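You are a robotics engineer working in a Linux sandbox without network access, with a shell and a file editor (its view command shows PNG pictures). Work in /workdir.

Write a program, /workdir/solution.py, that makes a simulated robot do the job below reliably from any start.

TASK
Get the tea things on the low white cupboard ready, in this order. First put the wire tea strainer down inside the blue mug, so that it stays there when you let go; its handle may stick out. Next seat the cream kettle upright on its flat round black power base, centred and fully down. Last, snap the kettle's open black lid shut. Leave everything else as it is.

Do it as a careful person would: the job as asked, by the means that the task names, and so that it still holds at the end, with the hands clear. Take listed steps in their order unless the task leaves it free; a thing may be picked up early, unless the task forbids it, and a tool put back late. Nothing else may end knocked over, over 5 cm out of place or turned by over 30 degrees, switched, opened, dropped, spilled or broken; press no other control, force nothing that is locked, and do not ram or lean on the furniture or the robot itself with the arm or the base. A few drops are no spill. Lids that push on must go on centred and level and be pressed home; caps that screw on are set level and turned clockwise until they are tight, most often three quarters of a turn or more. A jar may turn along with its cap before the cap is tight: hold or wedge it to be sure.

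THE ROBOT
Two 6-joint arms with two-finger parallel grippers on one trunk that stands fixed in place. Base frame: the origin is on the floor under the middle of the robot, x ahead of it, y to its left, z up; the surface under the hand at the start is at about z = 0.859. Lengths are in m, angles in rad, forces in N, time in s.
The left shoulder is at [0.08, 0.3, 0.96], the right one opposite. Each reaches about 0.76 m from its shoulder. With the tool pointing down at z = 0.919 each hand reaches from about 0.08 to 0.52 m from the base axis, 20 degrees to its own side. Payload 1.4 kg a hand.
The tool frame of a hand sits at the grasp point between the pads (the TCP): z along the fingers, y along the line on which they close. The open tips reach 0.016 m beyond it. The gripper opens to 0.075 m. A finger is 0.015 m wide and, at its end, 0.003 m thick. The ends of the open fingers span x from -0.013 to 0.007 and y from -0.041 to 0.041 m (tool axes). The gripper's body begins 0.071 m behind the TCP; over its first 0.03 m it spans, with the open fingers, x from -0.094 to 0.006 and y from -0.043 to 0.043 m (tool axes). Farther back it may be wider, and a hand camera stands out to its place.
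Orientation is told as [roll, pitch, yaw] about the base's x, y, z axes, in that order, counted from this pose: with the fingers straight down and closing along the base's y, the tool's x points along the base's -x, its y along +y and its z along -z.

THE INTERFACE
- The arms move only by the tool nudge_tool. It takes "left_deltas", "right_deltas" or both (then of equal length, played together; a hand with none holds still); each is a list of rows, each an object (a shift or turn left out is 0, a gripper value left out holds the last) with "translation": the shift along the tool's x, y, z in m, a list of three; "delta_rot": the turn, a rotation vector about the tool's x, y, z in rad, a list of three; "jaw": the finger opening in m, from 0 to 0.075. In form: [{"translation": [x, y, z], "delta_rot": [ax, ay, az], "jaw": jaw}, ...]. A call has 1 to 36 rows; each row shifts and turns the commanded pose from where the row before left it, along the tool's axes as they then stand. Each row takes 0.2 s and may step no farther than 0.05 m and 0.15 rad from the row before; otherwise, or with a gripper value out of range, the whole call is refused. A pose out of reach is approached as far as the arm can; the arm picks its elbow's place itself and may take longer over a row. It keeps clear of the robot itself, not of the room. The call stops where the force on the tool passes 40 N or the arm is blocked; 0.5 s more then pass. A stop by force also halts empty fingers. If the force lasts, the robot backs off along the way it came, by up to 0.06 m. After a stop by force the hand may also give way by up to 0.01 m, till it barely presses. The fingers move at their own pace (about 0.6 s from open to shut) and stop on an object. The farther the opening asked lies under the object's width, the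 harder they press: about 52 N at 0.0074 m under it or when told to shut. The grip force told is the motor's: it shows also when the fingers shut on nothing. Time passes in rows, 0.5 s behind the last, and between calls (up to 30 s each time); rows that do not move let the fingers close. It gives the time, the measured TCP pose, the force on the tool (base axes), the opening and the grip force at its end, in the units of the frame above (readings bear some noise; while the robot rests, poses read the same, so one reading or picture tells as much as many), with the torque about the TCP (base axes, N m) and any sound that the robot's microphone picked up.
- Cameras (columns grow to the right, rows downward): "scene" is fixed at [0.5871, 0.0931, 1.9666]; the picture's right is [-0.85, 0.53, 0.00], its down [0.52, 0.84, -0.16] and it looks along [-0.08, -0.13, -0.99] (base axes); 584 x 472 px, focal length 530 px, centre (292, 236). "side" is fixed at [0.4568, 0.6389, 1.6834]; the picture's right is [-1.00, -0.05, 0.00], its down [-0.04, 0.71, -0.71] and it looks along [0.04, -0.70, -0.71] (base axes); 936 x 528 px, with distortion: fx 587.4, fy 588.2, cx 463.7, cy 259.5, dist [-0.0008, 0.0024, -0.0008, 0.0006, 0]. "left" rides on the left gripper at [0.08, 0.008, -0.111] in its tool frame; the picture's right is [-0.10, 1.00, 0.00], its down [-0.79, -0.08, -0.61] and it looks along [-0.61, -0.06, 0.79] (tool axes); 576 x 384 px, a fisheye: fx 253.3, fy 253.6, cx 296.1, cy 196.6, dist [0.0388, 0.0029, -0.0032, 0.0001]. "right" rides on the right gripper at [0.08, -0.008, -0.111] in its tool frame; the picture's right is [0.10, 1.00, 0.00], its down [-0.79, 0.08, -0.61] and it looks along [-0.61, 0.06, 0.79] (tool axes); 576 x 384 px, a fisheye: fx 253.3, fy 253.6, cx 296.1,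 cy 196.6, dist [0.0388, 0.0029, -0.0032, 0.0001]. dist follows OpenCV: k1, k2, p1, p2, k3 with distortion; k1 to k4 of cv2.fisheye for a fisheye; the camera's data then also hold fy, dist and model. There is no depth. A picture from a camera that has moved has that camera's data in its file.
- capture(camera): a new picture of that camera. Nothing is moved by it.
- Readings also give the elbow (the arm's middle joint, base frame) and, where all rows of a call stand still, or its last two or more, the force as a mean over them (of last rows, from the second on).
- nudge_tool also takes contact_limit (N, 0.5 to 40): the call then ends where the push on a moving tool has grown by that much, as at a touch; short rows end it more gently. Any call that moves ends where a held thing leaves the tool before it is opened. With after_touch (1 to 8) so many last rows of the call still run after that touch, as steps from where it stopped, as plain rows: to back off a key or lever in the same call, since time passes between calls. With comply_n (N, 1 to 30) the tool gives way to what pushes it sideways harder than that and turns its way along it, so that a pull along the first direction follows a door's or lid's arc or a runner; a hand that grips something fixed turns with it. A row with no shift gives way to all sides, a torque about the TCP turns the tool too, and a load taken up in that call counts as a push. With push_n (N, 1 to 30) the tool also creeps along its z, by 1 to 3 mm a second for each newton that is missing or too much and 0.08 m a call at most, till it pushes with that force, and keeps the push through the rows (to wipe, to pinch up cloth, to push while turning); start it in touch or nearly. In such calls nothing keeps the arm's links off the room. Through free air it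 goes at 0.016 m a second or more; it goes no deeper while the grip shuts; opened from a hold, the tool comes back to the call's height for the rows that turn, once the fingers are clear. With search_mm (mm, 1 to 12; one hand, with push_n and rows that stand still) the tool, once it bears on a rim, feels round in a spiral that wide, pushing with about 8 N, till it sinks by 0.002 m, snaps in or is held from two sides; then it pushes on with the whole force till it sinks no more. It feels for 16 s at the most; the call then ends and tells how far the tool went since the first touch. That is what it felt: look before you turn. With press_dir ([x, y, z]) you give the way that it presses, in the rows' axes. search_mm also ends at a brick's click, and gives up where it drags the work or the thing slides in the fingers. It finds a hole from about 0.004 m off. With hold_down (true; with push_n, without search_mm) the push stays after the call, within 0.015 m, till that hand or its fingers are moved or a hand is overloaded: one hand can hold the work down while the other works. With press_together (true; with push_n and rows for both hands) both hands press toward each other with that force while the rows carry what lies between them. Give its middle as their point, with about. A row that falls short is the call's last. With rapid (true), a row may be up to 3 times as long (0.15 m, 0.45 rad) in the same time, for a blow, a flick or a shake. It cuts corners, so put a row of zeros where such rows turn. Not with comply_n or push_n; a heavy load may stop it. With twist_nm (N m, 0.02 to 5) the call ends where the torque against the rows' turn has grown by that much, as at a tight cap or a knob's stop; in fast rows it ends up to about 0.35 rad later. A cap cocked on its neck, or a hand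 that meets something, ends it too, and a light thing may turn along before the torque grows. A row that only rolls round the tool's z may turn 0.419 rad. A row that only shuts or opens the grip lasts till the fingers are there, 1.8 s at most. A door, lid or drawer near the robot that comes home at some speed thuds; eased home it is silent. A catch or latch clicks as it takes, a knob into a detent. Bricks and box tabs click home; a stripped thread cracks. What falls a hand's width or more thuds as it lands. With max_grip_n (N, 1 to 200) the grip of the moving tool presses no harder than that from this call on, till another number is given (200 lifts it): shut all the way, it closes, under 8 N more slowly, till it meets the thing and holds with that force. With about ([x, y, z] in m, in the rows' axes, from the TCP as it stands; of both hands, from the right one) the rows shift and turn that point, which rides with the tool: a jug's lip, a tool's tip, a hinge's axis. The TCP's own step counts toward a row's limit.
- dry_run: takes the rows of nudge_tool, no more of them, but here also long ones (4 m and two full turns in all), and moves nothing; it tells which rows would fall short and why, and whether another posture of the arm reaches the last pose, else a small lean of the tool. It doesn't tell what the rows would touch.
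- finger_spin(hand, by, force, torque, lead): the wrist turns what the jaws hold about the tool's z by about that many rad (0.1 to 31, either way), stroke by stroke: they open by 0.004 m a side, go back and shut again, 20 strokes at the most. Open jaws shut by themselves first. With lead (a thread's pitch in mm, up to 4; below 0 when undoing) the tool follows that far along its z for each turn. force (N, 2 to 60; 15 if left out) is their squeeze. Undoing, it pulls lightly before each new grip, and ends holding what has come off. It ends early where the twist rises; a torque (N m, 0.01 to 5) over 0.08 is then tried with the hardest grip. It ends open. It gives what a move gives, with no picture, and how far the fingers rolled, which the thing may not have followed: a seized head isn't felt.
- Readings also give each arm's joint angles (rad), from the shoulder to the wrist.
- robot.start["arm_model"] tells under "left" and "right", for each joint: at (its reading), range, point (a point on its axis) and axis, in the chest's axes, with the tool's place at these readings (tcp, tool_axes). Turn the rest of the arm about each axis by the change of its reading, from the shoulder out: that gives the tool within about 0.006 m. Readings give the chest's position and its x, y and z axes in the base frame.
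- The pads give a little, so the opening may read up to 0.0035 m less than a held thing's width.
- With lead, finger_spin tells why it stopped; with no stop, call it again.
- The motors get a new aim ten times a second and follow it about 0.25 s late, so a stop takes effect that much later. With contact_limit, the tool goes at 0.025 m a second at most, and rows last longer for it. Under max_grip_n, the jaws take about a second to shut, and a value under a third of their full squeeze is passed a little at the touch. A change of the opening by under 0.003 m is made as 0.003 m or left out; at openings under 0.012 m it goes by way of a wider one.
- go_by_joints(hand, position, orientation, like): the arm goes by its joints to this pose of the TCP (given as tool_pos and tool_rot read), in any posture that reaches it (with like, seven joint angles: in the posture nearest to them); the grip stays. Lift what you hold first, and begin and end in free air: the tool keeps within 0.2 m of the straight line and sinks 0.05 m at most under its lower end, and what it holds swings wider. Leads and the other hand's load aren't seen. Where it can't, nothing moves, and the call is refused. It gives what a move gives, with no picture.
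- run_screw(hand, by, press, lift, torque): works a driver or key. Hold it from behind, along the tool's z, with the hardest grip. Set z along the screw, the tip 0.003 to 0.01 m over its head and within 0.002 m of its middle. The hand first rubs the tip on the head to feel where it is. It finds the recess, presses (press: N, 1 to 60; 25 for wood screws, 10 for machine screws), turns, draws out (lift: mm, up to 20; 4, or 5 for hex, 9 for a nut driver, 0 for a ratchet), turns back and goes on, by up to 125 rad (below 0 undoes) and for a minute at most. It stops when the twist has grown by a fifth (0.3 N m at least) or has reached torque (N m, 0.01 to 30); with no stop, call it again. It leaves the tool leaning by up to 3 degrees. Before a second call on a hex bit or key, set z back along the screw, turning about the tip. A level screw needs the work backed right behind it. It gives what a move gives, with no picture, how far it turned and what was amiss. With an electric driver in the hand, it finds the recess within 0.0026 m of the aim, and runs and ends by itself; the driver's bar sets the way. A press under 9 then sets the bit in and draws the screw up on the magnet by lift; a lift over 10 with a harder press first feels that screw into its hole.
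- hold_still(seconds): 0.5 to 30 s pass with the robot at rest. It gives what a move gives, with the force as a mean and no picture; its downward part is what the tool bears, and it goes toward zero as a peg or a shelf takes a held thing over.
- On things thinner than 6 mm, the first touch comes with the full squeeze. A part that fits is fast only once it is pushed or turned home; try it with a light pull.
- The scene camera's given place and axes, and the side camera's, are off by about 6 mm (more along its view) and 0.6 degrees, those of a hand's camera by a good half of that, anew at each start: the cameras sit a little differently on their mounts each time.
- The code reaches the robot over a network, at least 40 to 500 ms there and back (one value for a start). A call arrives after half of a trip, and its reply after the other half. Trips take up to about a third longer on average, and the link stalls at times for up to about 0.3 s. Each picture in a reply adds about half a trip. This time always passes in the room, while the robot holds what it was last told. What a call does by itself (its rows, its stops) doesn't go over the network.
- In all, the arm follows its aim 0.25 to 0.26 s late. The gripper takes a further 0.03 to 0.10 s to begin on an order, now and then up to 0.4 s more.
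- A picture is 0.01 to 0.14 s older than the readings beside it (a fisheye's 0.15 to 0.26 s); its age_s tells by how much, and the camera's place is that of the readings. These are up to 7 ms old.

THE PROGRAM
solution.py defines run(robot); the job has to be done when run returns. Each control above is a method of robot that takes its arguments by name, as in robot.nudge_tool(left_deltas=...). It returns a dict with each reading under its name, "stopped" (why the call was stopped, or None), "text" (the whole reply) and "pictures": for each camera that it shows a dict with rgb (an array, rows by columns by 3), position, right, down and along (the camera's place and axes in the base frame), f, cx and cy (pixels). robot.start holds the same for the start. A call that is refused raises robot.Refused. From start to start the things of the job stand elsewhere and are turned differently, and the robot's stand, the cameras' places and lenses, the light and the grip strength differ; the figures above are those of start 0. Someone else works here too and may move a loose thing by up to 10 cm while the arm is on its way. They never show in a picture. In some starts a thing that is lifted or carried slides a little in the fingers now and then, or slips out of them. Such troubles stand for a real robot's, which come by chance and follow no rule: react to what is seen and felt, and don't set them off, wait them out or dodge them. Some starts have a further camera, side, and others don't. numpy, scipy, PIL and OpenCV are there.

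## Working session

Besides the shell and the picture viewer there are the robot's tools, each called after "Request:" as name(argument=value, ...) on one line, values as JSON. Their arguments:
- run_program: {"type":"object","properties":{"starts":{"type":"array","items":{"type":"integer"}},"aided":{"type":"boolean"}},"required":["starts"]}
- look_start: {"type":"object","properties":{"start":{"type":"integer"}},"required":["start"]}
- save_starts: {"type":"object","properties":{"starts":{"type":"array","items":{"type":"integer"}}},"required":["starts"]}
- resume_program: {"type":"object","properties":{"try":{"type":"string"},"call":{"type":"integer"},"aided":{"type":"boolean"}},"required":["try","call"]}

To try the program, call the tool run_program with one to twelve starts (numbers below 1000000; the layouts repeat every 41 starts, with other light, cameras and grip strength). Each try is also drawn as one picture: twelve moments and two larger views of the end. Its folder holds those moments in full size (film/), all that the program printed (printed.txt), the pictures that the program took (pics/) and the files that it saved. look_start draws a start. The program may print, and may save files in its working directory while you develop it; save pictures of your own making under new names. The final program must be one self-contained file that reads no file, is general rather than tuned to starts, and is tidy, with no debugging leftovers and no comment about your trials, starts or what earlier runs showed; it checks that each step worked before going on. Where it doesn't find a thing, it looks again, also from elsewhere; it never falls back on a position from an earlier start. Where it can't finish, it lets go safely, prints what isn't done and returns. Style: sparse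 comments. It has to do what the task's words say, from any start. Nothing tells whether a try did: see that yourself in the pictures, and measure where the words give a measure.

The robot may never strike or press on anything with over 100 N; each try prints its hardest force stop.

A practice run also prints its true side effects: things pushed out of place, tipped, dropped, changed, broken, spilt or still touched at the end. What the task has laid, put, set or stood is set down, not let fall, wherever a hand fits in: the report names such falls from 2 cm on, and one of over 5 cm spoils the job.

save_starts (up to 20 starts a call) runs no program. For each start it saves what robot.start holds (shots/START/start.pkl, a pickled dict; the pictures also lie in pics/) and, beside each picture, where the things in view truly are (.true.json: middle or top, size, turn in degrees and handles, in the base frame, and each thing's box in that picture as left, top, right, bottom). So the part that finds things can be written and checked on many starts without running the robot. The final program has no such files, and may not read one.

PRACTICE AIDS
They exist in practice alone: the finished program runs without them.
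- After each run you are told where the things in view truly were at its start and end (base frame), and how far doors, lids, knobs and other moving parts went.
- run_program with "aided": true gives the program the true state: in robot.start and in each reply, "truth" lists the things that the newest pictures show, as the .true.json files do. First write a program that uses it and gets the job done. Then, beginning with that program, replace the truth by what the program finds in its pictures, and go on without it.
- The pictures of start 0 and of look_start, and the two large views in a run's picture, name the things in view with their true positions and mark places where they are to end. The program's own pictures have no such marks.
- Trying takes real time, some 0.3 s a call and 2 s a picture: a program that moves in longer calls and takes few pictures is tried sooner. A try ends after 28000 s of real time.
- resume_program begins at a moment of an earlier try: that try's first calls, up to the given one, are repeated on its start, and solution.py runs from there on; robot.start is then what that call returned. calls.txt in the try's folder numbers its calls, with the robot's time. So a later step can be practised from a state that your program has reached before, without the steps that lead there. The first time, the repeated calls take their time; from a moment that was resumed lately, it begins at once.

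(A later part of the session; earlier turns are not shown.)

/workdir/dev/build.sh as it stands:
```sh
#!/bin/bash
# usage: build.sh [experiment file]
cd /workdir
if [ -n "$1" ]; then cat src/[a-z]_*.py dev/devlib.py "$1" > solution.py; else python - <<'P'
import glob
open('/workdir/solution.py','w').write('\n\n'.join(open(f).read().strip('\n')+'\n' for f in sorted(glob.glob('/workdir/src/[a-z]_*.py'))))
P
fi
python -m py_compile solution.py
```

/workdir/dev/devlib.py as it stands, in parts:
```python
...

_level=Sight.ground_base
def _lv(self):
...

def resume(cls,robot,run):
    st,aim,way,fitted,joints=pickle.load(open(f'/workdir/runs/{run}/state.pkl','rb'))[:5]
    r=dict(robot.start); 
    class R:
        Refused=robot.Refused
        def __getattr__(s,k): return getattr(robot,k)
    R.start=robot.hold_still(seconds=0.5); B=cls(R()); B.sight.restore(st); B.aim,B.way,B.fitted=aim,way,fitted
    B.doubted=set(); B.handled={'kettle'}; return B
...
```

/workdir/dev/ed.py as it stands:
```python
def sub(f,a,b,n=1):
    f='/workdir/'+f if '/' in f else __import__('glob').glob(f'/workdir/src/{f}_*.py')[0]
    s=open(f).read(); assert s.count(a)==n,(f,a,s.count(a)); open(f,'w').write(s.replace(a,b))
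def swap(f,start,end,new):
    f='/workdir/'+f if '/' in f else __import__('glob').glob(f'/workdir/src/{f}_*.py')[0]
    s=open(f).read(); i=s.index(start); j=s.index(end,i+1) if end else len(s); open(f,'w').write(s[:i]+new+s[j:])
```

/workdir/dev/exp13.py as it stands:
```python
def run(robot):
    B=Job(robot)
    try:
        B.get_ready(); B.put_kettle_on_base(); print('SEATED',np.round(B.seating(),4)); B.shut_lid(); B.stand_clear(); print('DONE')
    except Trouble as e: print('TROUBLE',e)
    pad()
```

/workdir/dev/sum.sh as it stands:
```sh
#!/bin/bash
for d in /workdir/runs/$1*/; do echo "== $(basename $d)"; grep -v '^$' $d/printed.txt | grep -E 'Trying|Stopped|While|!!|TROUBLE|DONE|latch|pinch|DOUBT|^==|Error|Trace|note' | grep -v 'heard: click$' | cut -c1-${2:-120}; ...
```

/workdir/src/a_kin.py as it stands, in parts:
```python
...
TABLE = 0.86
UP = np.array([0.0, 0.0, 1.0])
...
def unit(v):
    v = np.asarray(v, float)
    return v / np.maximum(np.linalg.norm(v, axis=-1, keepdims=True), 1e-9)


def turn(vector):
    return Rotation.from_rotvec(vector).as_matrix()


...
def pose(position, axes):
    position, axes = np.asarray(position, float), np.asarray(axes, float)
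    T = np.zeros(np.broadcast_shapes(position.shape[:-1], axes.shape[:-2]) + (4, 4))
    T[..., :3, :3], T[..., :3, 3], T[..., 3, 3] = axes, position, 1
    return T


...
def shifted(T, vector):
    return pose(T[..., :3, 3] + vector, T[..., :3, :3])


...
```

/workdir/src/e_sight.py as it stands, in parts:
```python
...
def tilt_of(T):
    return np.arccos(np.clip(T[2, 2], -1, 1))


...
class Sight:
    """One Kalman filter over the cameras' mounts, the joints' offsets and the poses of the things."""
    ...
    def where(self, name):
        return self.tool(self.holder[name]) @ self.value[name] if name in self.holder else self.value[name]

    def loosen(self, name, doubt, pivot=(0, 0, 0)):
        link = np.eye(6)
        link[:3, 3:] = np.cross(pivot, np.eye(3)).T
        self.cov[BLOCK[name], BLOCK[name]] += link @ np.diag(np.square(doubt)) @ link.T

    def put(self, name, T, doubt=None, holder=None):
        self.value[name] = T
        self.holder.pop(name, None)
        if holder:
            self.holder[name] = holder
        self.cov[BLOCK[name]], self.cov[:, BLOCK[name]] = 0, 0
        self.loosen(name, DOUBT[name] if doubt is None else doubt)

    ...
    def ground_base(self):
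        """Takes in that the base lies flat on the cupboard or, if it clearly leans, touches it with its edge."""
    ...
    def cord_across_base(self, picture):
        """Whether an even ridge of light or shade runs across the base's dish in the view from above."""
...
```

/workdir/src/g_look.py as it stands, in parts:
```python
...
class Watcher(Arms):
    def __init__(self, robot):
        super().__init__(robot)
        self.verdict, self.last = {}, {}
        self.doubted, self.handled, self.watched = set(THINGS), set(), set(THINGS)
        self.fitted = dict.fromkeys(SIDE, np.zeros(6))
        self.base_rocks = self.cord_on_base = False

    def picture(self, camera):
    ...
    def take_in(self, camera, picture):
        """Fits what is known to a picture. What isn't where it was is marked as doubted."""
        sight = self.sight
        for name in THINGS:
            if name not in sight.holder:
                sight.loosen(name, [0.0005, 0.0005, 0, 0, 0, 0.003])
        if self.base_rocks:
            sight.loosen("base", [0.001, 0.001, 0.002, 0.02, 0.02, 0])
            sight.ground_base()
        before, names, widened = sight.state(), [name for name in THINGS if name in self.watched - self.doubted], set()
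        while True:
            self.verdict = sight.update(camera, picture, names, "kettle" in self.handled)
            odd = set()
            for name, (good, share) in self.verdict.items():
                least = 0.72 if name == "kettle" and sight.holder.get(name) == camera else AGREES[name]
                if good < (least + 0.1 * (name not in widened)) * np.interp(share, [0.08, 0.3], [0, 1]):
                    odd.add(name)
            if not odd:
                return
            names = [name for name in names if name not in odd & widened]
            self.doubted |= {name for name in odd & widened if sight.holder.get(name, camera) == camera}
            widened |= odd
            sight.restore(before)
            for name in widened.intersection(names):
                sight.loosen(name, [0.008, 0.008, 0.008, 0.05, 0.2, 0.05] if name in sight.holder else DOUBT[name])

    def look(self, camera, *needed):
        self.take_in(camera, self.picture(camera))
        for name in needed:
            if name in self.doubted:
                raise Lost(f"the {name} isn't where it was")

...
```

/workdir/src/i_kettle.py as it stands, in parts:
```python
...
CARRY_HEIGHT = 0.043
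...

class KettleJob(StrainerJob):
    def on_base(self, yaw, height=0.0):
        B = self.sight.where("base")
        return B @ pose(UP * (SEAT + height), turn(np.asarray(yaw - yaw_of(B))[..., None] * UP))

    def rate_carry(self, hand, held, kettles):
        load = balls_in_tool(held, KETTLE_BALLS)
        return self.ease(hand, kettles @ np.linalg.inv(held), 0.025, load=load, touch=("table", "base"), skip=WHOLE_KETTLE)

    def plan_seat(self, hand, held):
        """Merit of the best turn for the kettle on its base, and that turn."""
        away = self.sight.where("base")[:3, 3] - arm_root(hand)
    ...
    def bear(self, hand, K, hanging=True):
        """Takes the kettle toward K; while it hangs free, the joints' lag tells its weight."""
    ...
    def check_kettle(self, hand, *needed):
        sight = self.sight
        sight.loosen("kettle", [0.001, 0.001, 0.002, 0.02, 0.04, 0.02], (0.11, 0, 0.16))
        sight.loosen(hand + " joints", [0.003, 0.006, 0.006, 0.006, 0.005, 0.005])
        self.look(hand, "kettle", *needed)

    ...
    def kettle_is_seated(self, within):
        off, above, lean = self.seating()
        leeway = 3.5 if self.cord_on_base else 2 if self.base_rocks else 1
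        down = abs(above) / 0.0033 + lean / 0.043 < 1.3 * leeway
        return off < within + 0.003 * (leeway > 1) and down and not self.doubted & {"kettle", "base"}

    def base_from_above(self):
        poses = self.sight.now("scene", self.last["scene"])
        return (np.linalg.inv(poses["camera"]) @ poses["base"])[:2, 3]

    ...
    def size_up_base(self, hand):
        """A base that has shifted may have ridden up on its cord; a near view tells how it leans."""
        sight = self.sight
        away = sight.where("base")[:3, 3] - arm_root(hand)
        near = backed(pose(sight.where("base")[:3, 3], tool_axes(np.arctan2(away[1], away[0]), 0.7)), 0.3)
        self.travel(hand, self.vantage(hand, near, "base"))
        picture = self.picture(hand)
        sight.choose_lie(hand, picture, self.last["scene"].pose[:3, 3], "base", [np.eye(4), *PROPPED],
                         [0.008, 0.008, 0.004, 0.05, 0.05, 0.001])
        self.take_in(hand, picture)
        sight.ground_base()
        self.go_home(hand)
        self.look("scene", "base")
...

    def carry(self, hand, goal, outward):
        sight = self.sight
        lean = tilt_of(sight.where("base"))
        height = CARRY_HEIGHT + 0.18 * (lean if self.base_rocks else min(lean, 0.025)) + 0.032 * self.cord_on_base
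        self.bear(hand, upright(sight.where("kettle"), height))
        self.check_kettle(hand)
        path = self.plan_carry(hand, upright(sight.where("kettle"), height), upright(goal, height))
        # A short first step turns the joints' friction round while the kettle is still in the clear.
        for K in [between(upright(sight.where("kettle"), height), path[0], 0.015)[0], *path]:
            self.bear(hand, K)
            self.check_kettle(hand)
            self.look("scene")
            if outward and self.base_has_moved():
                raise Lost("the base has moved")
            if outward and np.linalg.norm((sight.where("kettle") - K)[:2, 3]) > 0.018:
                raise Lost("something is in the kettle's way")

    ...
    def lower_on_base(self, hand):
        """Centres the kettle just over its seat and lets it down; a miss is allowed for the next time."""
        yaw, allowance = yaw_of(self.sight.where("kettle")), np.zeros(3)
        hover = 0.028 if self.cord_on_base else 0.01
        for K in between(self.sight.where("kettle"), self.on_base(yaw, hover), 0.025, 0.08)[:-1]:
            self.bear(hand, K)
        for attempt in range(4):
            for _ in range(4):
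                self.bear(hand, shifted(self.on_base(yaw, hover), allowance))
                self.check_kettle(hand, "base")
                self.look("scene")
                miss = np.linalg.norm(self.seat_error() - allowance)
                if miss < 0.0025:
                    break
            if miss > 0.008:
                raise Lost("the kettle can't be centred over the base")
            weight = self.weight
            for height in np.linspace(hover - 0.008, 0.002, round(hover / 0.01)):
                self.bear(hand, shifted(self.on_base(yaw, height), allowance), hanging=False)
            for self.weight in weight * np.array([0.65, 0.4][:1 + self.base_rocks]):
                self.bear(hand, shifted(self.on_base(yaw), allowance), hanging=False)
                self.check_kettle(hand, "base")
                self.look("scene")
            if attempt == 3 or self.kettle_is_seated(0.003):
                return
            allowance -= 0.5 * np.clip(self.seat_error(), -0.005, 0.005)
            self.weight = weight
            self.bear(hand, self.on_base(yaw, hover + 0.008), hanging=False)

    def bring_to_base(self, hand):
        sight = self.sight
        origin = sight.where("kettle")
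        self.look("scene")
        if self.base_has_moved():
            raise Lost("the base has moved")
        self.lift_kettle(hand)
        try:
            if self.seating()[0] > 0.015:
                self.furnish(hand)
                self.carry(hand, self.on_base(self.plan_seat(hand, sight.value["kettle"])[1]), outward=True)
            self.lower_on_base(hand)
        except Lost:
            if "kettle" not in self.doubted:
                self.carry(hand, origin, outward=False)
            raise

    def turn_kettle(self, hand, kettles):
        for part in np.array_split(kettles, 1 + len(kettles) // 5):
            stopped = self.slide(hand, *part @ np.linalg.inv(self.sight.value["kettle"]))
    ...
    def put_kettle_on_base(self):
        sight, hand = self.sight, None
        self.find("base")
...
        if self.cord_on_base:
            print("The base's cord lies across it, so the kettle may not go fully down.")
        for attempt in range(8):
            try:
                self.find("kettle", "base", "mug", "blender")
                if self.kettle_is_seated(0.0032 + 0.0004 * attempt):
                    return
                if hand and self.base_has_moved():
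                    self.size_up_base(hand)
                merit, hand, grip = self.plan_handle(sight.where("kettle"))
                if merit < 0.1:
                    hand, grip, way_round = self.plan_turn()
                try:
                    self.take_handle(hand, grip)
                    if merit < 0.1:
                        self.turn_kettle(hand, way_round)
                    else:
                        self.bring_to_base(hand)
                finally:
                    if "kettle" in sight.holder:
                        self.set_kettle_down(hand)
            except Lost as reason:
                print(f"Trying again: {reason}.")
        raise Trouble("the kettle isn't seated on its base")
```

```bash
cd /workdir; dev/sum.sh 040; grep -v '^ *\.*$' runs/040_start24/printed.txt | cut -c1-130 | sed -n '/put_strainer/,$p'
```

```text
== 040_start23
   pinch right [0.08 1.75 0.   3.14]
== put_strainer_in_mug t82
== put_kettle_on_base t192
   latch at 14 reach 0.083
== shut_lid t232
== 040_start24
2 t0 s get_ready  DOUBT strainer
3 t18 s get_ready  DOUBT strainer
   pinch right [0.07 1.75 0.17 3.14]
== put_strainer_in_mug t86
Trying again: the base has moved.
49 t259 l lower_on_base ke96/5 DOUBT base j19.8 in[ 33   6 152] z29 W4.4 seat 4.0 -10.9 11.0
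50 t264 l carry  DOUBT base kettle j19.8 in[ 33   6 152] z16 W3.9
51 t276 l set_kettle_dow  DOUBT base kettle
52 t276 s set_kettle_dow  DOUBT base kettle
Trying again: the kettle isn't where it was.
53 t276 s find  DOUBT base kettle
54 t276 s find  DOUBT base kettle
55 t290 s find  DOUBT base kettle
56 t290 s find  DOUBT base kettle
57 t301 r find  DOUBT base kettle
58 t301 r find  DOUBT base seat 7.2 -19.8 13.9
59 t316 l find  DOUBT base seat 9.9 -19.1 13.8
== put_kettle_on_base t479
  !! stopped in row 1 (right hand): the arm was blocked (hand on something outside); the commanded pose is now the 
   latch at 14 reach 0.083
== shut_lid t523
== 040_start30
   pinch right [0.08 1.75 0.   3.14]
== put_strainer_in_mug t77
Trying again: the base has moved.
Trying again: the kettle can't be centred over the base.
Trying again: the base has moved.
Stopped: the kettle's handle is out of reach. Not done: kettle on its base, lid shut, last check.
== 040_start32
   pinch right [0.08 1.6  0.   3.14]
== put_strainer_in_mug t73
  !! stopped (left hand): the held thing left the tool; the commanded pose is now the measured one
18 t116 l set_kettle_dow  DOUBT kettle
19 t116 s set_kettle_dow  DOUBT kettle
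Trying again: the kettle can't be carried on: stopped (left hand): the held thing left the tool; the commanded pose is n
20 t116 s find  DOUBT kettle
== put_kettle_on_base t248
   latch at 21 reach 0.052
== shut_lid t284
== 040_start38
   pinch right [0.07 1.45 0.34 3.14]
== put_strainer_in_mug t74
== put_kettle_on_base t169
   latch at 14 reach 0.083
== shut_lid t198
== 040_start5
   pinch right [0.08 1.45 0.   0.  ]
  !! stopped in row 4 (right hand): the held thing left the tool; the commanded pose is now the measured one
Trying again: the right hand was stopped: stopped in row 4 (right hand): the held thing left the tool; the commanded pos
8 t45 s strainer_is_in  DOUBT strainer
9 t45 s find  DOUBT strainer
   pinch right [0.08 1.45 0.   0.  ]
14 t101 s strainer_is_in  DOUBT strainer
15 t101 s find  DOUBT strainer
   pinch right [0.08 1.45 0.   3.14]
== put_strainer_in_mug t182
== put_kettle_on_base t282
   latch at 5 reach 0.083
== shut_lid t310
== put_strainer_in_mug t86
Done: strainer in the mug.
12 t94 l take_handle ba100/5
13 t102 l take_handle ba100/5
   level -0.1 [-0.1  2.6] 2.7 [-0.2  2. ]
14 t110 l take_handle ba87/5
15 t110 s bring_to_base ke71/7 j19.5 in[ 61  -1 135] z1 W0.0
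16 t124 l set_kettle_dow ba90/6
17 t124 s set_kettle_dow 
Trying again: the base has moved.
18 t140 l size_up_base 
   level 21.7 [ 3.2 12.7] 20.5 [ 3.3 12.8]
19 t150 s size_up_base 
   level 20.6 [ 2.9 12.9] 20.6 [ 2.9 12.9]
20 t158 l take_handle 
   level 19.2 [ 3. 12.] 19.2 [ 3. 12.]
21 t164 l take_handle ba85/6
   level 18.9 [ 2.9 11.9] 18.9 [ 2.9 11.9]
   level 18.9 [ 2.9 11.9] 18.9 [ 2.8 11.9]
22 t172 l take_handle ba85/5
   level 16.9 [ 1.3 10.9] 17.0 [ 1.3 10.9]
23 t172 s bring_to_base ke79/7 j19.8 in[ 63   1 136] z2 W0.0
   level 18.6 [ 2.  11.8] 18.6 [ 2.  11.8]
24 t180 l lift_kettle ke95/5 ba81/5 j19.8 in[ 62   1 137] z6 W9.0
   level 16.7 [ 1.5 10.7] 16.7 [ 1.5 10.7]
25 t184 l lift_kettle ke92/5 ba87/5 j19.8 in[ 62   1 137] z18 W10.0
   level 15.0 [0.5 9.7] 15.1 [0.5 9.7]
26 t188 l carry ke93/5 ba100/3 j19.8 in[ 62   1 136] z75 W10.3
   level 15.6 [ 0.9 10. ] 15.6 [ 0.9 10. ]
27 t192 l carry ke92/5 ba100/3 j19.8 in[ 63   1 136] z71 W9.8
   level 16.3 [ 1.2 10.4] 16.3 [ 1.2 10.4]
   level 17.8 [ 2.  11.3] 17.8 [ 2.  11.3]
29 t198 l carry ke93/5 ba87/2 j19.8 in[ 63   1 136] z71 W10.1
   level 16.0 [ 0.7 10.4] 16.1 [ 0.7 10.3]
   level 16.6 [ 0.9 10.7] 16.6 [ 0.9 10.7]
31 t203 l carry ke92/5 ba92/1 j19.8 in[ 63   1 137] z72 W10.3
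   level 17.1 [ 1.9 10.9] 17.1 [ 1.9 10.9]
   level 18.1 [ 2.3 11.4] 18.1 [ 2.3 11.4]
33 t209 l carry ke92/5 j19.8 in[ 63   1 137] z75 W10.1
   level 18.1 [ 2.3 11.4] 18.1 [ 2.3 11.4]
   level 18.8 [ 2.6 11.8] 18.8 [ 2.6 11.8]
35 t215 l carry ke89/5 j19.8 in[ 63   0 138] z74 W10.6
   level 18.8 [ 2.6 11.8] 18.8 [ 2.6 11.8]
   level 18.8 [ 2.6 11.8] 18.8 [ 2.6 11.8]
37 t221 l carry ke87/5 ba82/1 j19.8 in[ 62   1 138] z76 W10.4
   level 18.9 [ 2.8 11.8] 18.9 [ 2.8 11.8]
   level 18.8 [ 3.  11.8] 18.8 [ 3.  11.8]
39 t226 l carry ke92/5 ba97/1 j19.8 in[ 63   1 138] z77 W10.8 seat 12.5 36.3 15.0
   level 22.7 [ 6.5 13.4] 22.9 [ 6.4 13.3]
   level 25.4 [ 7.9 14.3] 25.4 [ 7.9 14.3]
41 t235 l lower_on_base ke86/5 ba95/1 j19.8 in[ 62   0 138] z63 W10.9 seat 4.6 27.2 3.6
   level 21.0 [ 7.3 11.3] 21.0 [ 7.3 11.3]
42 t235 s lower_on_base ke81/5 ba91/5 j19.8 in[ 63   0 137] z62 W10.9 seat 4.0 23.7 3.2
   level 22.5 [ 8.3 11.9] 22.5 [ 8.3 11.9]
43 t241 l lower_on_base ke83/5 ba95/2 j19.8 in[ 62   0 138] z49 W11.4 seat 9.2 14.8 0.9
   level 21.2 [ 8. 11.] 21.2 [ 8. 11.]
44 t241 s lower_on_base ke61/5 ba94/5 j19.8 in[ 63   0 138] z48 W11.4 seat 5.6 11.8 1.4
   level 22.3 [ 9.3 11. ] 22.3 [ 9.3 11. ]
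45 t247 l lower_on_base ke96/5 ba72/2 j19.8 in[ 63   0 137] z36 W10.9 seat 2.9 -1.2 3.2
   level 21.3 [11.2  8.5] 21.5 [11.   8.4]
46 t247 s lower_on_base ke78/5 ba100/5 j19.8 in[ 63   0 137] z35 W10.9 seat 1.9 -4.1 4.5
   level 23.4 [12.7  8.2] 23.5 [12.7  8.2]
47 t254 l lower_on_base ke94/5 ba89/3 j19.8 in[ 59   2 140] z33 W7.1 seat 6.1 -5.3 8.2
   level 21.9 [14.3  3.8] 22.5 [14.   3.8]
48 t254 s lower_on_base ke73/5 ba90/5 j19.8 in[ 59   2 140] z32 W7.1 seat 3.2 -6.9 7.1
   level 22.8 [13.9  5. ] 22.9 [13.8  5. ]
49 t259 l lower_on_base ke96/5 DOUBT base j19.8 in[ 33   6 152] z29 W4.4 seat 4.0 -10.9 11.0
   level 22.9 [13.9  5. ] 22.9 [13.9  5. ]
50 t264 l carry  DOUBT base kettle j19.8 in[ 33   6 152] z16 W3.9
   level 22.9 [13.9  5. ] 22.9 [13.9  5. ]
51 t276 l set_kettle_dow  DOUBT base kettle
   level 22.9 [13.9  5. ] 22.9 [13.9  5. ]
52 t276 s set_kettle_dow  DOUBT base kettle
Trying again: the kettle isn't where it was.
   level 22.9 [13.9  5. ] 22.9 [13.9  5. ]
53 t276 s find  DOUBT base kettle
   level 22.9 [13.9  5. ] 22.9 [13.9  5. ]
54 t276 s find  DOUBT base kettle
   level 22.9 [13.9  5. ] 22.9 [13.9  5. ]
55 t290 s find  DOUBT base kettle
   level 22.9 [13.9  5. ] 22.9 [13.9  5. ]
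56 t290 s find  DOUBT base kettle
   level 22.9 [13.9  5. ] 22.9 [13.9  5. ]
57 t301 r find  DOUBT base kettle
   level 22.9 [13.9  5. ] 22.9 [13.9  5. ]
58 t301 r find  DOUBT base seat 7.2 -19.8 13.9
   level 22.9 [13.9  5. ] 22.9 [13.9  5. ]
59 t316 l find  DOUBT base seat 9.9 -19.1 13.8
   level 0.0 [0. 0.] 0.0 [0. 0.]
60 t316 l find ba96/4 seat 13.0 6.5 5.7
   level 0.0 [0. 0.] 0.0 [0. 0.]
61 t325 l take_handle ba75/3 seat 12.8 7.4 5.8
   level -0.0 [0. 0.] -0.0 [0. 0.]
62 t331 l take_handle ba63/2 seat 12.0 7.5 5.9
   level 0.0 [0. 0.] 0.0 [0. 0.]
   level 0.0 [0. 0.] 0.0 [0. 0.]
63 t340 l take_handle ba41/1 seat 8.7 8.3 6.1
   level 0.0 [0. 0.] 0.0 [0. 0.]
64 t340 s bring_to_base ke78/5 ba79/5 j19.8 in[ 60  -1 138] z24 W0.0 seat 7.3 7.7 5.6
   level -0.0 [-0.  0.] -0.0 [-0.  0.]
65 t348 l lift_kettle ke88/6 ba75/1 j19.8 in[ 60  -1 137] z34 W9.0 seat 11.5 17.8 1.4
   level 0.0 [0. 0.] 0.0 [0. 0.]
66 t352 l lower_on_base ke90/6 ba62/1 j19.8 in[ 60   0 137] z30 W8.7 seat 1.9 13.4 0.6
   level 0.0 [0. 0.] 0.0 [0. 0.]
67 t352 s lower_on_base ke84/5 ba77/4 j19.8 in[ 60   0 137] z30 W8.7 seat 3.4 13.2 0.5
   level 0.0 [0. 0.] 0.0 [0. 0.]
68 t357 l lower_on_base ke90/6 ba69/1 j19.8 in[ 60   0 137] z30 W8.6 seat 2.4 13.8 0.7
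   level 0.0 [0. 0.] 0.0 [0. 0.]
69 t357 s lower_on_base ke88/5 ba78/4 j19.8 in[ 60   0 137] z30 W8.6 seat 3.7 13.7 0.6
   level 0.0 [0. 0.] 0.0 [0. 0.]
70 t362 l lower_on_base ke91/6 ba64/1 j19.8 in[ 60  -1 137] z31 W8.5 seat 2.8 14.2 0.6
   level 0.0 [0. 0.] 0.0 [0. 0.]
71 t362 s lower_on_base ke86/5 ba79/4 j19.8 in[ 60  -1 137] z30 W8.5 seat 3.9 14.0 0.6
   level 0.0 [0. 0.] 0.0 [0. 0.]
72 t367 l lower_on_base ke88/6 ba62/1 j19.8 in[ 60   0 137] z31 W8.0 seat 2.6 14.0 0.6
   level 0.0 [0. 0.] 0.0 [0. 0.]
73 t367 s lower_on_base ke79/5 ba78/4 j19.8 in[ 60   0 137] z30 W8.0 seat 3.7 13.6 0.5
   level 0.0 [0. 0.] 0.0 [0. 0.]
74 t374 l lower_on_base ke89/6 ba49/1 j19.8 in[ 60  -1 137] z25 W5.2 seat 5.4 8.9 1.3
   level -0.0 [ 0. -0.] -0.0 [ 0. -0.]
75 t374 s lower_on_base ke85/5 ba75/4 j19.8 in[ 60  -1 137] z25 W5.2 seat 5.6 8.4 1.3
   level -0.0 [-0. -0.] -0.0 [-0. -0.]
76 t380 l lower_on_base ke89/6 ba51/1 j19.8 in[ 58  -1 138] z24 W3.2 seat 5.8 7.1 1.8
   level 0.0 [0. 0.] 0.0 [0. 0.]
77 t380 s lower_on_base ke84/5 ba71/4 j19.8 in[ 58  -1 138] z24 W3.2 seat 5.3 7.2 1.8
   level 0.0 [ 0. -0.] 0.0 [ 0. -0.]
78 t387 l lower_on_base ke90/6 ba39/1 j19.8 in[ 60  -1 137] z27 W7.5 seat 4.4 10.0 0.6
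   level 0.1 [0. 0.] 0.0 [0. 0.]
79 t387 s lower_on_base ke82/5 ba71/4 j19.8 in[ 60  -1 137] z26 W7.5 seat 5.3 9.6 0.5
   level 0.0 [-0.  0.] 0.0 [-0.  0.]
80 t392 l lower_on_base ke90/6 ba58/1 j19.8 in[ 60  -2 137] z27 W7.0 seat 4.3 10.7 1.2
   level 0.0 [0. 0.] 0.0 [0. 0.]
81 t392 s lower_on_base ke84/5 ba75/4 j19.8 in[ 60  -1 137] z27 W7.0 seat 4.7 10.5 1.0
   level 0.0 [-0.  0.] 0.0 [-0.  0.]
82 t398 l lower_on_base ke91/6 ba58/1 j19.8 in[ 60  -2 137] z27 W6.5 seat 3.2 10.7 1.1
   level 0.0 [0. 0.] 0.0 [0. 0.]
83 t398 s lower_on_base ke85/5 ba78/4 j19.8 in[ 60  -2 137] z27 W6.5 seat 3.9 10.3 1.0
   level 0.0 [0. 0.] 0.0 [0. 0.]
84 t403 l lower_on_base ke92/6 ba62/1 j19.8 in[ 60  -1 137] z29 W6.7 seat 2.1 12.1 0.1
   level 0.0 [0. 0.] 0.0 [0. 0.]
85 t403 s lower_on_base ke82/5 ba80/4 j19.8 in[ 60  -1 137] z29 W6.7 seat 2.0 12.0 0.2
   level 0.0 [-0.  0.] 0.0 [-0.  0.]
86 t409 l lower_on_base ke89/6 ba53/1 j19.8 in[ 59  -2 137] z24 W4.4 seat 2.2 7.7 0.9
   level 0.0 [0. 0.] 0.0 [0. 0.]
87 t409 s lower_on_base ke86/5 ba78/4 j19.8 in[ 59  -2 137] z24 W4.4 seat 1.3 7.6 0.9
   level 0.0 [-0. -0.] 0.0 [-0. -0.]
88 t414 l lower_on_base ke91/6 ba55/1 j19.8 in[ 58  -2 138] z24 W2.7 seat 2.4 7.7 1.1
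   level 0.0 [0. 0.] 0.0 [0. 0.]
89 t414 s lower_on_base ke79/5 ba78/4 j19.8 in[ 58  -2 138] z24 W2.7 seat 1.7 7.9 1.1
   level -0.0 [-0.  0.] -0.0 [-0.  0.]
90 t421 l lower_on_base ke93/6 ba53/1 j19.8 in[ 60  -2 137] z28 W6.6 seat 5.7 11.4 0.7
   level 0.0 [0. 0.] 0.0 [0. 0.]
91 t421 s lower_on_base ke81/5 ba80/4 j19.8 in[ 60  -2 137] z28 W6.6 seat 3.7 11.1 0.6
   level -0.0 [-0.  0.] -0.0 [-0.  0.]
92 t427 l lower_on_base ke92/6 ba66/2 j19.8 in[ 58  -3 138] z23 W4.3 seat 4.9 6.1 1.3
   level 0.1 [0. 0.] 0.0 [0. 0.]
93 t427 s lower_on_base ke76/5 ba74/4 j19.8 in[ 58  -3 138] z22 W4.3 seat 3.6 6.0 1.5
   level -0.0 [-0.  0.] -0.0 [-0.  0.]
94 t433 l lower_on_base ke91/6 ba59/2 j19.8 in[ 53  -3 141] z23 W2.6 seat 5.9 6.4 1.7
   level 0.1 [0. 0.] 0.0 [0. 0.]
95 t433 s lower_on_base ke78/6 ba78/4 j19.8 in[ 52  -3 142] z23 W2.6 seat 3.6 6.4 2.1
   level -0.0 [-0.  0.] -0.0 [-0.  0.]
96 t440 l lower_on_base ke90/6 ba76/2 j19.8 in[ 54  -4 140] z26 W6.1 seat 4.1 9.8 0.5
   level 0.1 [0. 0.] 0.0 [0. 0.]
97 t440 s lower_on_base ke81/5 ba82/4 j19.8 in[ 54  -4 140] z27 W6.1 seat 1.2 10.2 0.2
   level 0.0 [0. 0.] 0.0 [0. 0.]
98 t445 l lower_on_base ke92/6 ba76/2 j19.8 in[ 55  -3 140] z26 W5.6 seat 4.2 9.1 0.1
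   level 0.1 [0. 0.] 0.0 [0. 0.]
99 t445 s lower_on_base ke84/5 ba80/4 j19.8 in[ 55  -4 140] z26 W5.6 seat 1.2 9.5 0.3
   level -0.0 [-0.  0.] -0.0 [-0.  0.]
100 t450 l lower_on_base ke92/6 ba80/2 j19.8 in[ 55  -4 140] z25 W5.1 seat 3.9 8.9 0.1
   level 0.1 [0. 0.] 0.0 [0. 0.]
101 t450 s lower_on_base ke85/5 ba81/4 j19.8 in[ 54  -4 140] z26 W5.1 seat 1.2 9.1 0.4
   level -0.0 [-0.  0.] -0.0 [-0.  0.]
102 t455 l lower_on_base ke91/6 ba82/2 j19.8 in[ 55  -3 140] z25 W5.0 seat 5.5 8.9 0.4
   level 0.1 [0. 0.] 0.0 [0. 0.]
103 t455 s lower_on_base ke74/5 ba81/4 j19.8 in[ 55  -3 140] z26 W5.0 seat 3.1 9.0 0.2
   level -0.0 [-0.  0.] -0.0 [-0.  0.]
104 t461 l lower_on_base ke92/6 ba79/2 j19.8 in[ 47  -4 144] z21 W3.2 seat 3.8 4.7 2.3
   level 0.1 [0. 0.] 0.0 [0. 0.]
105 t461 s lower_on_base ke80/6 ba75/4 j19.8 in[ 47  -4 144] z21 W3.2 seat 5.1 4.9 2.3
   level -0.0 [-0.  0.] -0.0 [-0.  0.]
106 t466 l lower_on_base ke95/6 ba88/3 j19.8 in[ 36  -5 149] z22 W2.0 seat 3.0 5.0 2.7
   level 0.0 [0. 0.] 0.0 [0. 0.]
107 t466 s lower_on_base ke79/6 ba83/4 j19.8 in[ 36  -5 150] z22 W2.0 seat 4.2 5.0 2.9
   level -0.0 [-0.  0.] -0.0 [-0.  0.]
108 t479 l set_kettle_dow ba92/5 seat 3.1 1.7 2.3
   level 0.0 [0. 0.] 0.0 [0. 0.]
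109 t479 s set_kettle_dow ba85/4 seat 3.1 1.9 2.2
== put_kettle_on_base t479
Done: kettle on its base.
   level 0.0 [0. 0.] 0.0 [0. 0.]
110 t486 l tip_lid  seat 3.1 1.9 2.3
   level 0.0 [0. 0.] 0.0 [0. 0.]
111 t500 r press_lid  seat 3.2 1.9 2.3
  !! stopped in row 1 (right hand): the arm was blocked (hand on something outside); the commanded pose is now the 
  !! heard: click
   latch at 14 reach 0.083
   level 0.0 [0. 0.] 0.0 [0. 0.]
112 t523 r press_lid ke38/1 seat 3.1 1.9 2.4
== shut_lid t523
Done: lid shut.
   level 0.0 [0. 0.] 0.0 [0. 0.]
113 t529 s check_result ba82/4 seat 6.3 2.1 2.5
Done: last check.
```

```bash
cd /workdir; grep -v '^ *\.*$' runs/040_start30/printed.txt | cut -c1-130 | sed -n '/put_strainer/,$p' | grep -v ' s carry'
```

```text
== put_strainer_in_mug t77
Done: strainer in the mug.
12 t85 l take_handle ba100/1
13 t90 l take_handle ba100/2
   level 0.8 [0.6 2.7] 3.3 [0.5 2.2]
14 t98 l take_handle 
15 t98 s bring_to_base ke59/7 j19.1 in[ 60  -3 133] z2 W0.0
16 t110 l set_kettle_dow 
17 t110 s set_kettle_dow 
Trying again: the base has moved.
18 t122 l size_up_base 
   level 17.9 [ 4.5 11.7] 19.2 [ 4.4 11.6]
19 t131 s size_up_base 
   level 19.3 [ 4.2 11.7] 19.3 [ 4.2 11.7]
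20 t138 l take_handle 
   level 19.2 [ 4.2 11.6] 19.2 [ 4.2 11.6]
21 t143 l take_handle 
   level 19.2 [ 4.2 11.6] 19.2 [ 4.2 11.6]
   level 19.2 [ 4.2 11.6] 19.2 [ 4.2 11.6]
22 t151 l take_handle 
   level 19.2 [ 4.2 11.6] 19.2 [ 4.2 11.6]
23 t151 s bring_to_base ke64/7 j19.5 in[ 70  -1 128] z3 W0.0
   level 19.5 [ 3.8 12. ] 19.5 [ 3.8 12. ]
24 t158 l lift_kettle ke98/4 j19.5 in[ 81  -1 122] z7 W9.0
   level 19.5 [ 3.8 12. ] 19.5 [ 3.8 12. ]
25 t161 l lift_kettle ke98/4 j19.5 in[ 81  -1 121] z20 W10.0
   level 19.5 [ 3.8 12. ] 19.5 [ 3.8 12. ]
26 t164 l carry ke95/4 j19.5 in[ 80  -1 121] z81 W10.4
   level 19.5 [ 3.8 12. ] 19.5 [ 3.8 12. ]
27 t167 l carry ke96/4 j19.5 in[ 81  -2 121] z80 W9.9
   level 19.5 [ 3.8 12. ] 19.5 [ 3.8 12. ]
   level 20.0 [ 3.7 12.3] 20.0 [ 3.7 12.3]
29 t172 l carry ke96/4 j19.5 in[ 81  -2 121] z83 W9.8
   level 20.0 [ 3.7 12.3] 20.0 [ 3.7 12.3]
   level 20.4 [ 4.2 12.4] 20.4 [ 4.2 12.4]
31 t177 l carry ke99/4 j19.5 in[ 81  -1 121] z76 W10.2
   level 20.4 [ 4.2 12.4] 20.4 [ 4.2 12.4]
   level 20.7 [ 5.  12.4] 20.7 [ 5.  12.4]
33 t181 l carry ke97/4 j19.1 in[ 85  -1 117] z83 W10.0
   level 20.7 [ 5.  12.4] 20.7 [ 5.  12.4]
   level 21.0 [ 5.6 12.3] 21.0 [ 5.6 12.3]
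35 t186 l carry ke99/4 j19.1 in[ 85  -1 118] z80 W10.4
   level 21.0 [ 5.6 12.3] 21.0 [ 5.6 12.3]
   level 21.3 [ 5.9 12.4] 21.3 [ 5.9 12.4]
37 t190 l carry ke100/4 j19.1 in[ 85  -1 117] z87 W10.5
   level 21.3 [ 5.9 12.4] 21.3 [ 5.9 12.4]
   level 21.4 [ 5.9 12.4] 21.4 [ 5.9 12.4]
39 t195 l carry ke98/4 ba100/1 j19.1 in[ 84  -1 118] z86 W10.7 seat 10.2 49.4 13.0
   level 19.3 [ 5.2 11.3] 19.3 [ 5.2 11.3]
   level 20.7 [ 8.6 10.7] 21.1 [ 8.4 10.7]
41 t202 l lower_on_base ke97/4 ba100/1 j19.1 in[ 85  -1 118] z52 W11.1 seat 2.2 16.3 0.2
   level 20.7 [ 8.  10.7] 20.8 [ 8.  10.7]
42 t202 s lower_on_base ke80/5 ba100/4 j19.1 in[ 85  -1 118] z50 W11.1 seat 2.8 13.0 1.4
   level 20.5 [9.1 9.7] 20.6 [9.1 9.6]
43 t207 l lower_on_base ke94/4 ba100/1 j19.1 in[ 85  -1 118] z34 W10.6 seat 12.5 -0.7 0.6
   level 20.3 [8.9 9.5] 20.3 [8.9 9.5]
44 t207 s lower_on_base ke81/5 ba85/4 j19.1 in[ 85  -1 119] z30 W10.6 seat 9.1 -2.4 2.1
   level 18.1 [8.8 7.7] 18.1 [8.8 7.7]
45 t211 l lower_on_base ke98/4 ba100/1 j19.1 in[ 85  -1 119] z29 W10.1 seat 9.4 -3.0 1.1
   level 17.6 [8.7 7.2] 17.6 [8.7 7.2]
46 t211 s lower_on_base ke88/4 ba83/4 j19.1 in[ 85  -1 119] z28 W10.1 seat 8.4 -3.5 1.9
   level 16.8 [8.6 6.6] 16.8 [8.6 6.6]
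47 t215 l lower_on_base ke98/4 ba100/1 j19.1 in[ 85  -1 118] z29 W9.6 seat 9.3 -2.6 0.9
   level 16.2 [8.3 6.3] 16.2 [8.3 6.3]
48 t215 s lower_on_base ke92/5 ba79/4 j19.1 in[ 85  -1 119] z28 W9.6 seat 8.4 -3.1 1.7
   level 16.2 [8.5 6. ] 16.2 [8.5 6. ]
49 t220 l carry ke92/4 ba100/1 j19.1 in[ 97  -1 116] z44 W9.1 seat 11.0 12.7 8.3
   level 14.8 [6.9 6.8] 14.9 [6.9 6.8]
50 t223 l carry ke96/4 ba100/1 j19.1 in[ 85  -1 119] z43 W9.6
   level 17.8 [9.3 6.9] 17.9 [9.2 6.9]
   level 18.2 [9.6 6.8] 18.2 [9.6 6.8]
52 t228 l carry ke100/4 j19.1 in[ 86  -1 118] z82 W9.8
   level 18.3 [9.6 6.8] 18.3 [9.6 6.8]
   level 18.3 [9.6 6.8] 18.3 [9.6 6.8]
54 t232 l carry ke99/4 j19.1 in[ 86  -1 118] z67 W10.3
   level 18.3 [9.6 6.8] 18.3 [9.6 6.8]
   level 17.3 [7.7 8.4] 17.5 [7.7 8.3]
56 t237 l carry ke98/4 j19.1 in[ 86  -1 117] z82 W10.1
   level 17.5 [7.7 8.3] 17.6 [7.7 8.3]
   level 17.3 [6.4 9.3] 17.5 [6.4 9.3]
58 t241 l carry ke99/4 j19.1 in[ 86  -1 118] z70 W10.5
   level 17.5 [6.4 9.3] 17.5 [6.4 9.3]
   level 17.5 [5.9 9.7] 17.6 [5.9 9.7]
60 t246 l carry ke97/4 j19.1 in[ 86  -1 118] z80 W10.2
   level 17.6 [5.9 9.7] 17.6 [5.9 9.7]
   level 18.2 [6.8 9.6] 18.2 [6.7 9.6]
62 t251 l carry ke99/4 j19.1 in[ 86  -1 117] z72 W10.3
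   level 18.2 [6.7 9.6] 18.2 [6.7 9.6]
   level 15.8 [ 3.4 10. ] 16.1 [3.4 9.8]
64 t266 l set_kettle_dow 
   level 16.1 [3.4 9.8] 16.2 [3.4 9.8]
65 t266 s set_kettle_dow 
Trying again: the kettle can't be centred over the base.
   level 15.9 [ 2.3 10. ] 16.0 [ 2.3 10. ]
66 t271 l take_handle 
   level 16.0 [ 2.3 10. ] 16.0 [ 2.3 10. ]
67 t275 l take_handle 
   level 16.0 [ 2.3 10. ] 16.0 [ 2.3 10. ]
   level 16.0 [ 2.3 10. ] 16.0 [ 2.3 10. ]
68 t282 l take_handle 
   level 16.0 [ 2.3 10. ] 16.0 [ 2.3 10. ]
69 t282 s bring_to_base ke54/7 j19.8 in[ 73   1 130] z4 W0.0
   level 16.3 [ 2.  10.3] 16.3 [ 2.  10.3]
70 t289 l lift_kettle ke95/4 j19.8 in[ 88   0 121] z10 W9.0
   level 16.3 [ 2.  10.3] 16.3 [ 2.  10.3]
71 t292 l lift_kettle ke98/4 j19.8 in[ 88   0 120] z19 W10.0
   level 16.3 [ 2.  10.3] 16.3 [ 2.  10.3]
72 t295 l carry ke97/4 j19.8 in[ 88   1 120] z71 W10.5
   level 16.3 [ 2.  10.3] 16.3 [ 2.  10.3]
73 t298 l carry ke95/4 j19.8 in[ 88   1 120] z76 W10.0
   level 16.3 [ 2.  10.3] 16.3 [ 2.  10.3]
   level 16.6 [ 2.1 10.5] 16.6 [ 2.1 10.5]
75 t302 l carry ke98/4 j19.8 in[ 88   0 120] z79 W9.5
   level 16.6 [ 2.  10.5] 16.6 [ 2.  10.5]
   level 17.0 [ 2.6 10.6] 17.0 [ 2.6 10.6]
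77 t307 l carry ke95/4 j19.8 in[ 88   0 120] z60 W10.0
   level 17.0 [ 2.6 10.6] 17.0 [ 2.6 10.6]
   level 17.1 [ 3.5 10.4] 17.1 [ 3.5 10.4]
79 t311 l carry ke94/4 j19.8 in[ 88   0 119] z81 W9.7
   level 17.1 [ 3.5 10.4] 17.1 [ 3.5 10.4]
   level 17.0 [ 4.1 10.2] 17.0 [ 4.1 10.2]
81 t316 l carry ke98/4 j19.8 in[ 88   0 120] z73 W10.0
   level 17.0 [ 4.1 10.2] 17.0 [ 4.1 10.2]
   level 17.2 [ 4.6 10.1] 17.2 [ 4.6 10.1]
83 t320 l carry ke98/4 j19.8 in[ 88   0 120] z79 W9.8
   level 17.2 [ 4.6 10.1] 17.2 [ 4.6 10.1]
   level 17.2 [ 4.6 10.1] 17.2 [ 4.6 10.1]
85 t325 l carry ke98/4 j19.8 in[ 88   1 120] z81 W10.1 seat 7.9 47.4 11.5
   level 17.2 [ 4.6 10.1] 17.2 [ 4.6 10.1]
   level 20.2 [ 6.9 11.1] 20.3 [ 6.9 11.1]
87 t331 l lower_on_base ke96/4 ba91/1 j19.8 in[ 88   0 121] z54 W10.5 seat 1.7 20.3 1.6
   level 18.3 [6.7 9.7] 18.3 [6.7 9.7]
88 t331 s lower_on_base ke91/5 ba100/4 j19.8 in[ 88   0 120] z48 W10.5 seat 3.0 15.0 4.7
   level 16.1 [8.5 6.7] 16.5 [8.3 6.7]
89 t336 l lower_on_base ke90/4 ba100/1 j19.8 in[ 85  -1 121] z19 W10.0 seat 7.9 -12.1 1.1
   level 15.4 [7.8 6.1] 15.4 [7.8 6.1]
90 t336 s lower_on_base ke93/5 ba80/4 j19.8 in[ 84  -1 122] z24 W10.0 seat 9.8 -7.1 1.1
   level 16.6 [7.5 7.7] 16.7 [7.5 7.7]
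91 t340 l lower_on_base ke100/4 ba100/1 j19.8 in[ 86   0 121] z35 W9.5 seat 9.5 2.6 2.1
   level 17.3 [6.6 9.1] 17.4 [6.6 9.1]
92 t340 s lower_on_base ke88/5 ba80/4 j19.8 in[ 86   0 122] z30 W9.5 seat 7.4 -0.3 0.1
   level 14.8 [6.1 7.3] 14.8 [6.1 7.3]
93 t344 l lower_on_base ke100/4 ba100/1 j19.8 in[ 88   1 121] z31 W9.0 seat 6.8 0.3 0.5
   level 15.5 [6.4 7.7] 15.5 [6.4 7.7]
94 t344 s lower_on_base ke89/5 ba80/4 j19.8 in[ 87   1 121] z28 W9.0 seat 6.2 -1.2 0.9
   level 13.7 [5.9 6.6] 13.7 [5.9 6.6]
95 t349 l lower_on_base ke98/4 ba100/1 j19.8 in[ 87   1 121] z28 W5.9 seat 5.1 -1.0 0.8
   level 13.1 [6.  5.9] 13.1 [6.  5.9]
96 t349 s lower_on_base ke92/5 ba81/4 j19.8 in[ 87   1 121] z28 W5.9 seat 4.7 -1.2 0.6
   level 13.2 [5.7 6.3] 13.2 [5.7 6.3]
97 t354 l lower_on_base ke100/4 ba100/1 j19.8 in[ 87   1 122] z28 W3.6 seat 5.1 -0.9 0.5
   level 12.9 [5.7 6. ] 12.9 [5.7 6. ]
98 t354 s lower_on_base ke90/5 ba85/4 j19.8 in[ 87   1 122] z28 W3.6 seat 4.7 -1.0 0.4
   level 13.0 [5.4 6.4] 13.0 [5.4 6.4]
99 t365 l set_kettle_dow ba100/1 seat 4.5 -1.3 1.5
   level 7.1 [3.5 3. ] 7.2 [3.5 3. ]
100 t365 s set_kettle_dow ba97/5 seat 4.0 -1.9 5.5
   level 8.8 [4.9 3. ] 8.8 [4.8 3. ]
101 t370 l take_handle ba92/3 seat 5.1 -6.1 10.3
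   level 11.1 [ 8.8 -0.7] 12.5 [ 8.  -0.6]
102 t374 l take_handle ba86/3 seat 5.8 -7.1 9.4
   level 11.9 [ 7.6 -0.9] 11.9 [ 7.6 -0.9]
   level 11.9 [ 7.6 -0.9] 11.9 [ 7.6 -0.9]
103 t380 l take_handle ba85/2 seat 5.4 -7.7 9.7
   level 11.9 [ 7.5 -1.7] 12.0 [ 7.5 -1.7]
104 t380 s bring_to_base ke78/6 ba100/4 j19.1 in[ 80   0 124] z21 W0.0 seat 4.2 -7.1 9.5
   level 11.1 [ 6.9 -1.9] 11.1 [ 6.9 -1.9]
105 t391 l set_kettle_dow ba95/3 seat 6.2 -6.9 9.9
   level 11.2 [ 7.2 -1.1] 11.3 [ 7.2 -1.1]
106 t391 s set_kettle_dow ba100/5 seat 4.9 -6.4 9.5
Trying again: the base has moved.
   level 10.7 [6.4 2.5] 10.7 [6.4 2.5]
107 t398 l size_up_base ba97/5 seat 17.8 -5.1 6.8
   level 8.1 [4.9 1.8] 8.1 [4.9 1.8]
   level 8.1 [4.9 1.8] 8.1 [4.9 1.8]
108 t410 s size_up_base ba100/5 seat 5.4 -5.2 7.6
Stopped: the kettle's handle is out of reach. Not done: kettle on its base, lid shut, last check.
```

```bash
cd /workdir; export OMP_NUM_THREADS=1; python - <<'P'
import sys; sys.path.insert(0,'dev')
from ed import *
sub('g','''        if self.base_rocks:
            sight.loosen("base", [0.001, 0.001, 0.002, 0.02, 0.02, 0])
            sight.ground_base()
''','')
sub('g','''        self.base_rocks = self.cord_on_base = False
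''','')
sub('i','''class KettleJob(StrainerJob):
''','''class KettleJob(StrainerJob):
    fouled = False  # The cord lies across the base or props it up.

''')
sub('i','''        leeway = 3.5 if self.cord_on_base else 2 if self.base_rocks else 1
        down = abs(above) / 0.0033 + lean / 0.043 < 1.3 * leeway
        return off < within + 0.003 * (leeway > 1) and down and not self.doubted & {"kettle", "base"}
''','''        down = abs(above) / 0.0033 + lean / 0.043 < (4.5 if self.fouled else 1.3)
        return off < within + 0.003 * self.fouled and down and not self.doubted & {"kettle", "base"}
''')
sub('i','''        self.base_was, self.base_rocks = self.base_from_above(), tilt_of(sight.where("base")) > 0.06
''','''        self.base_was = self.base_from_above()
        self.fouled |= tilt_of(sight.where("base")) > 0.08

    def expect_base_to_give(self):
        """A propped base tips about half way back over its low edge under the kettle."""
        B = self.sight.where("base")
        edge = B[:3, 3] + 0.089 * unit(B[:3, 2] * [1, 1, 0])
        give = turn(np.cross(B[:3, 2], UP) / 2)
        self.sight.put("base", pose(edge + give @ (B[:3, 3] - edge), give @ B[:3, :3]), [0.003, 0.003, 0.004, 0.04, 0.04, 0.001])
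        self.watched.discard("base")
''')
sub('i','''        lean = tilt_of(sight.where("base"))
        height = CARRY_HEIGHT + 0.18 * (lean if self.base_rocks else min(lean, 0.025)) + 0.032 * self.cord_on_base
''','''        height = CARRY_HEIGHT + min(sight.where("base")[2, 3] - TABLE, 0.004) + 0.032 * self.fouled
''')
sub('i','''        hover = 0.028 if self.cord_on_base else 0.01
''','''        hover, propped = 0.028 if self.fouled else 0.01, tilt_of(self.sight.where("base")) > 0.15
        if propped:
            self.expect_base_to_give()
''')
sub('i','''            for self.weight in weight * np.array([0.65, 0.4][:1 + self.base_rocks]):
                self.bear(hand, shifted(self.on_base(yaw), allowance), hanging=False)
                self.check_kettle(hand, "base")
                self.look("scene")
            if attempt == 3 or self.kettle_is_seated(0.003):
''','''            self.weight = 0.65 * weight
            self.bear(hand, shifted(self.on_base(yaw), allowance), hanging=False)
            self.check_kettle(hand, "base")
            self.look("scene")
            if attempt == 3 or propped or self.kettle_is_seated(0.003):
''')
sub('i','''            self.lower_on_base(hand)
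        except Lost:
            if "kettle" not in self.doubted:
                self.carry(hand, origin, outward=False)
            raise
''','''            self.lower_on_base(hand)
        except Lost:
            if "kettle" not in self.doubted:
                self.carry(hand, origin, outward=False)
            raise
        finally:
            self.watched.add("base")
''')
sub('i','''self.base_was, self.cord_on_base = self.base_from_above(), sight.cord_across_base(self.last["scene"])
        if self.cord_on_base:
            print("The base's cord lies across it, so the kettle may not go fully down.")
''','''self.base_was, self.fouled = self.base_from_above(), sight.cord_across_base(self.last["scene"])
''')
sub('i','''                if self.kettle_is_seated(0.0032 + 0.0004 * attempt):
                    return
''','''                if self.kettle_is_seated(0.0032 + 0.0004 * attempt):
                    if self.fouled:
                        print("The base's cord is in the way, so the kettle may not sit level and fully down.")
                    return
''')
swap('dev/devlib.py','_level=Sight.ground_base','def resume','')
P
dev/build.sh dev/exp13.py; for s in 5 23 38 32; do grep -E 'lower_on|set_kettle' runs/040_start$s/printed.txt | grep ' s ' | sed 's/.*seat//' | tr '\n' '|'; echo; done
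```

```text
 3.3 24.5 0.8| 0.8 26.2 0.2| 5.4 9.0 1.0| 3.4 5.5 4.3|
 3.2 26.2 0.5| 3.8 27.9 0.2| 0.5 26.1 0.2| 5.6 9.4 1.0| 6.5 5.9 4.2|
 2.1 30.8 0.5| 10.3 14.4 2.2| 4.8 18.5 1.2| 3.5 20.6 0.7| 3.9 11.2 1.6| 4.8 6.2 5.1|
19 t116 s set_kettle_dow  DOUBT kettle| 0.3 25.0 0.2| 7.0 11.2 1.2| 3.2 24.3 0.3| 3.6 25.2 0.3| 3.8 10.9 1.4| 2.4 6.4 4.2|
```

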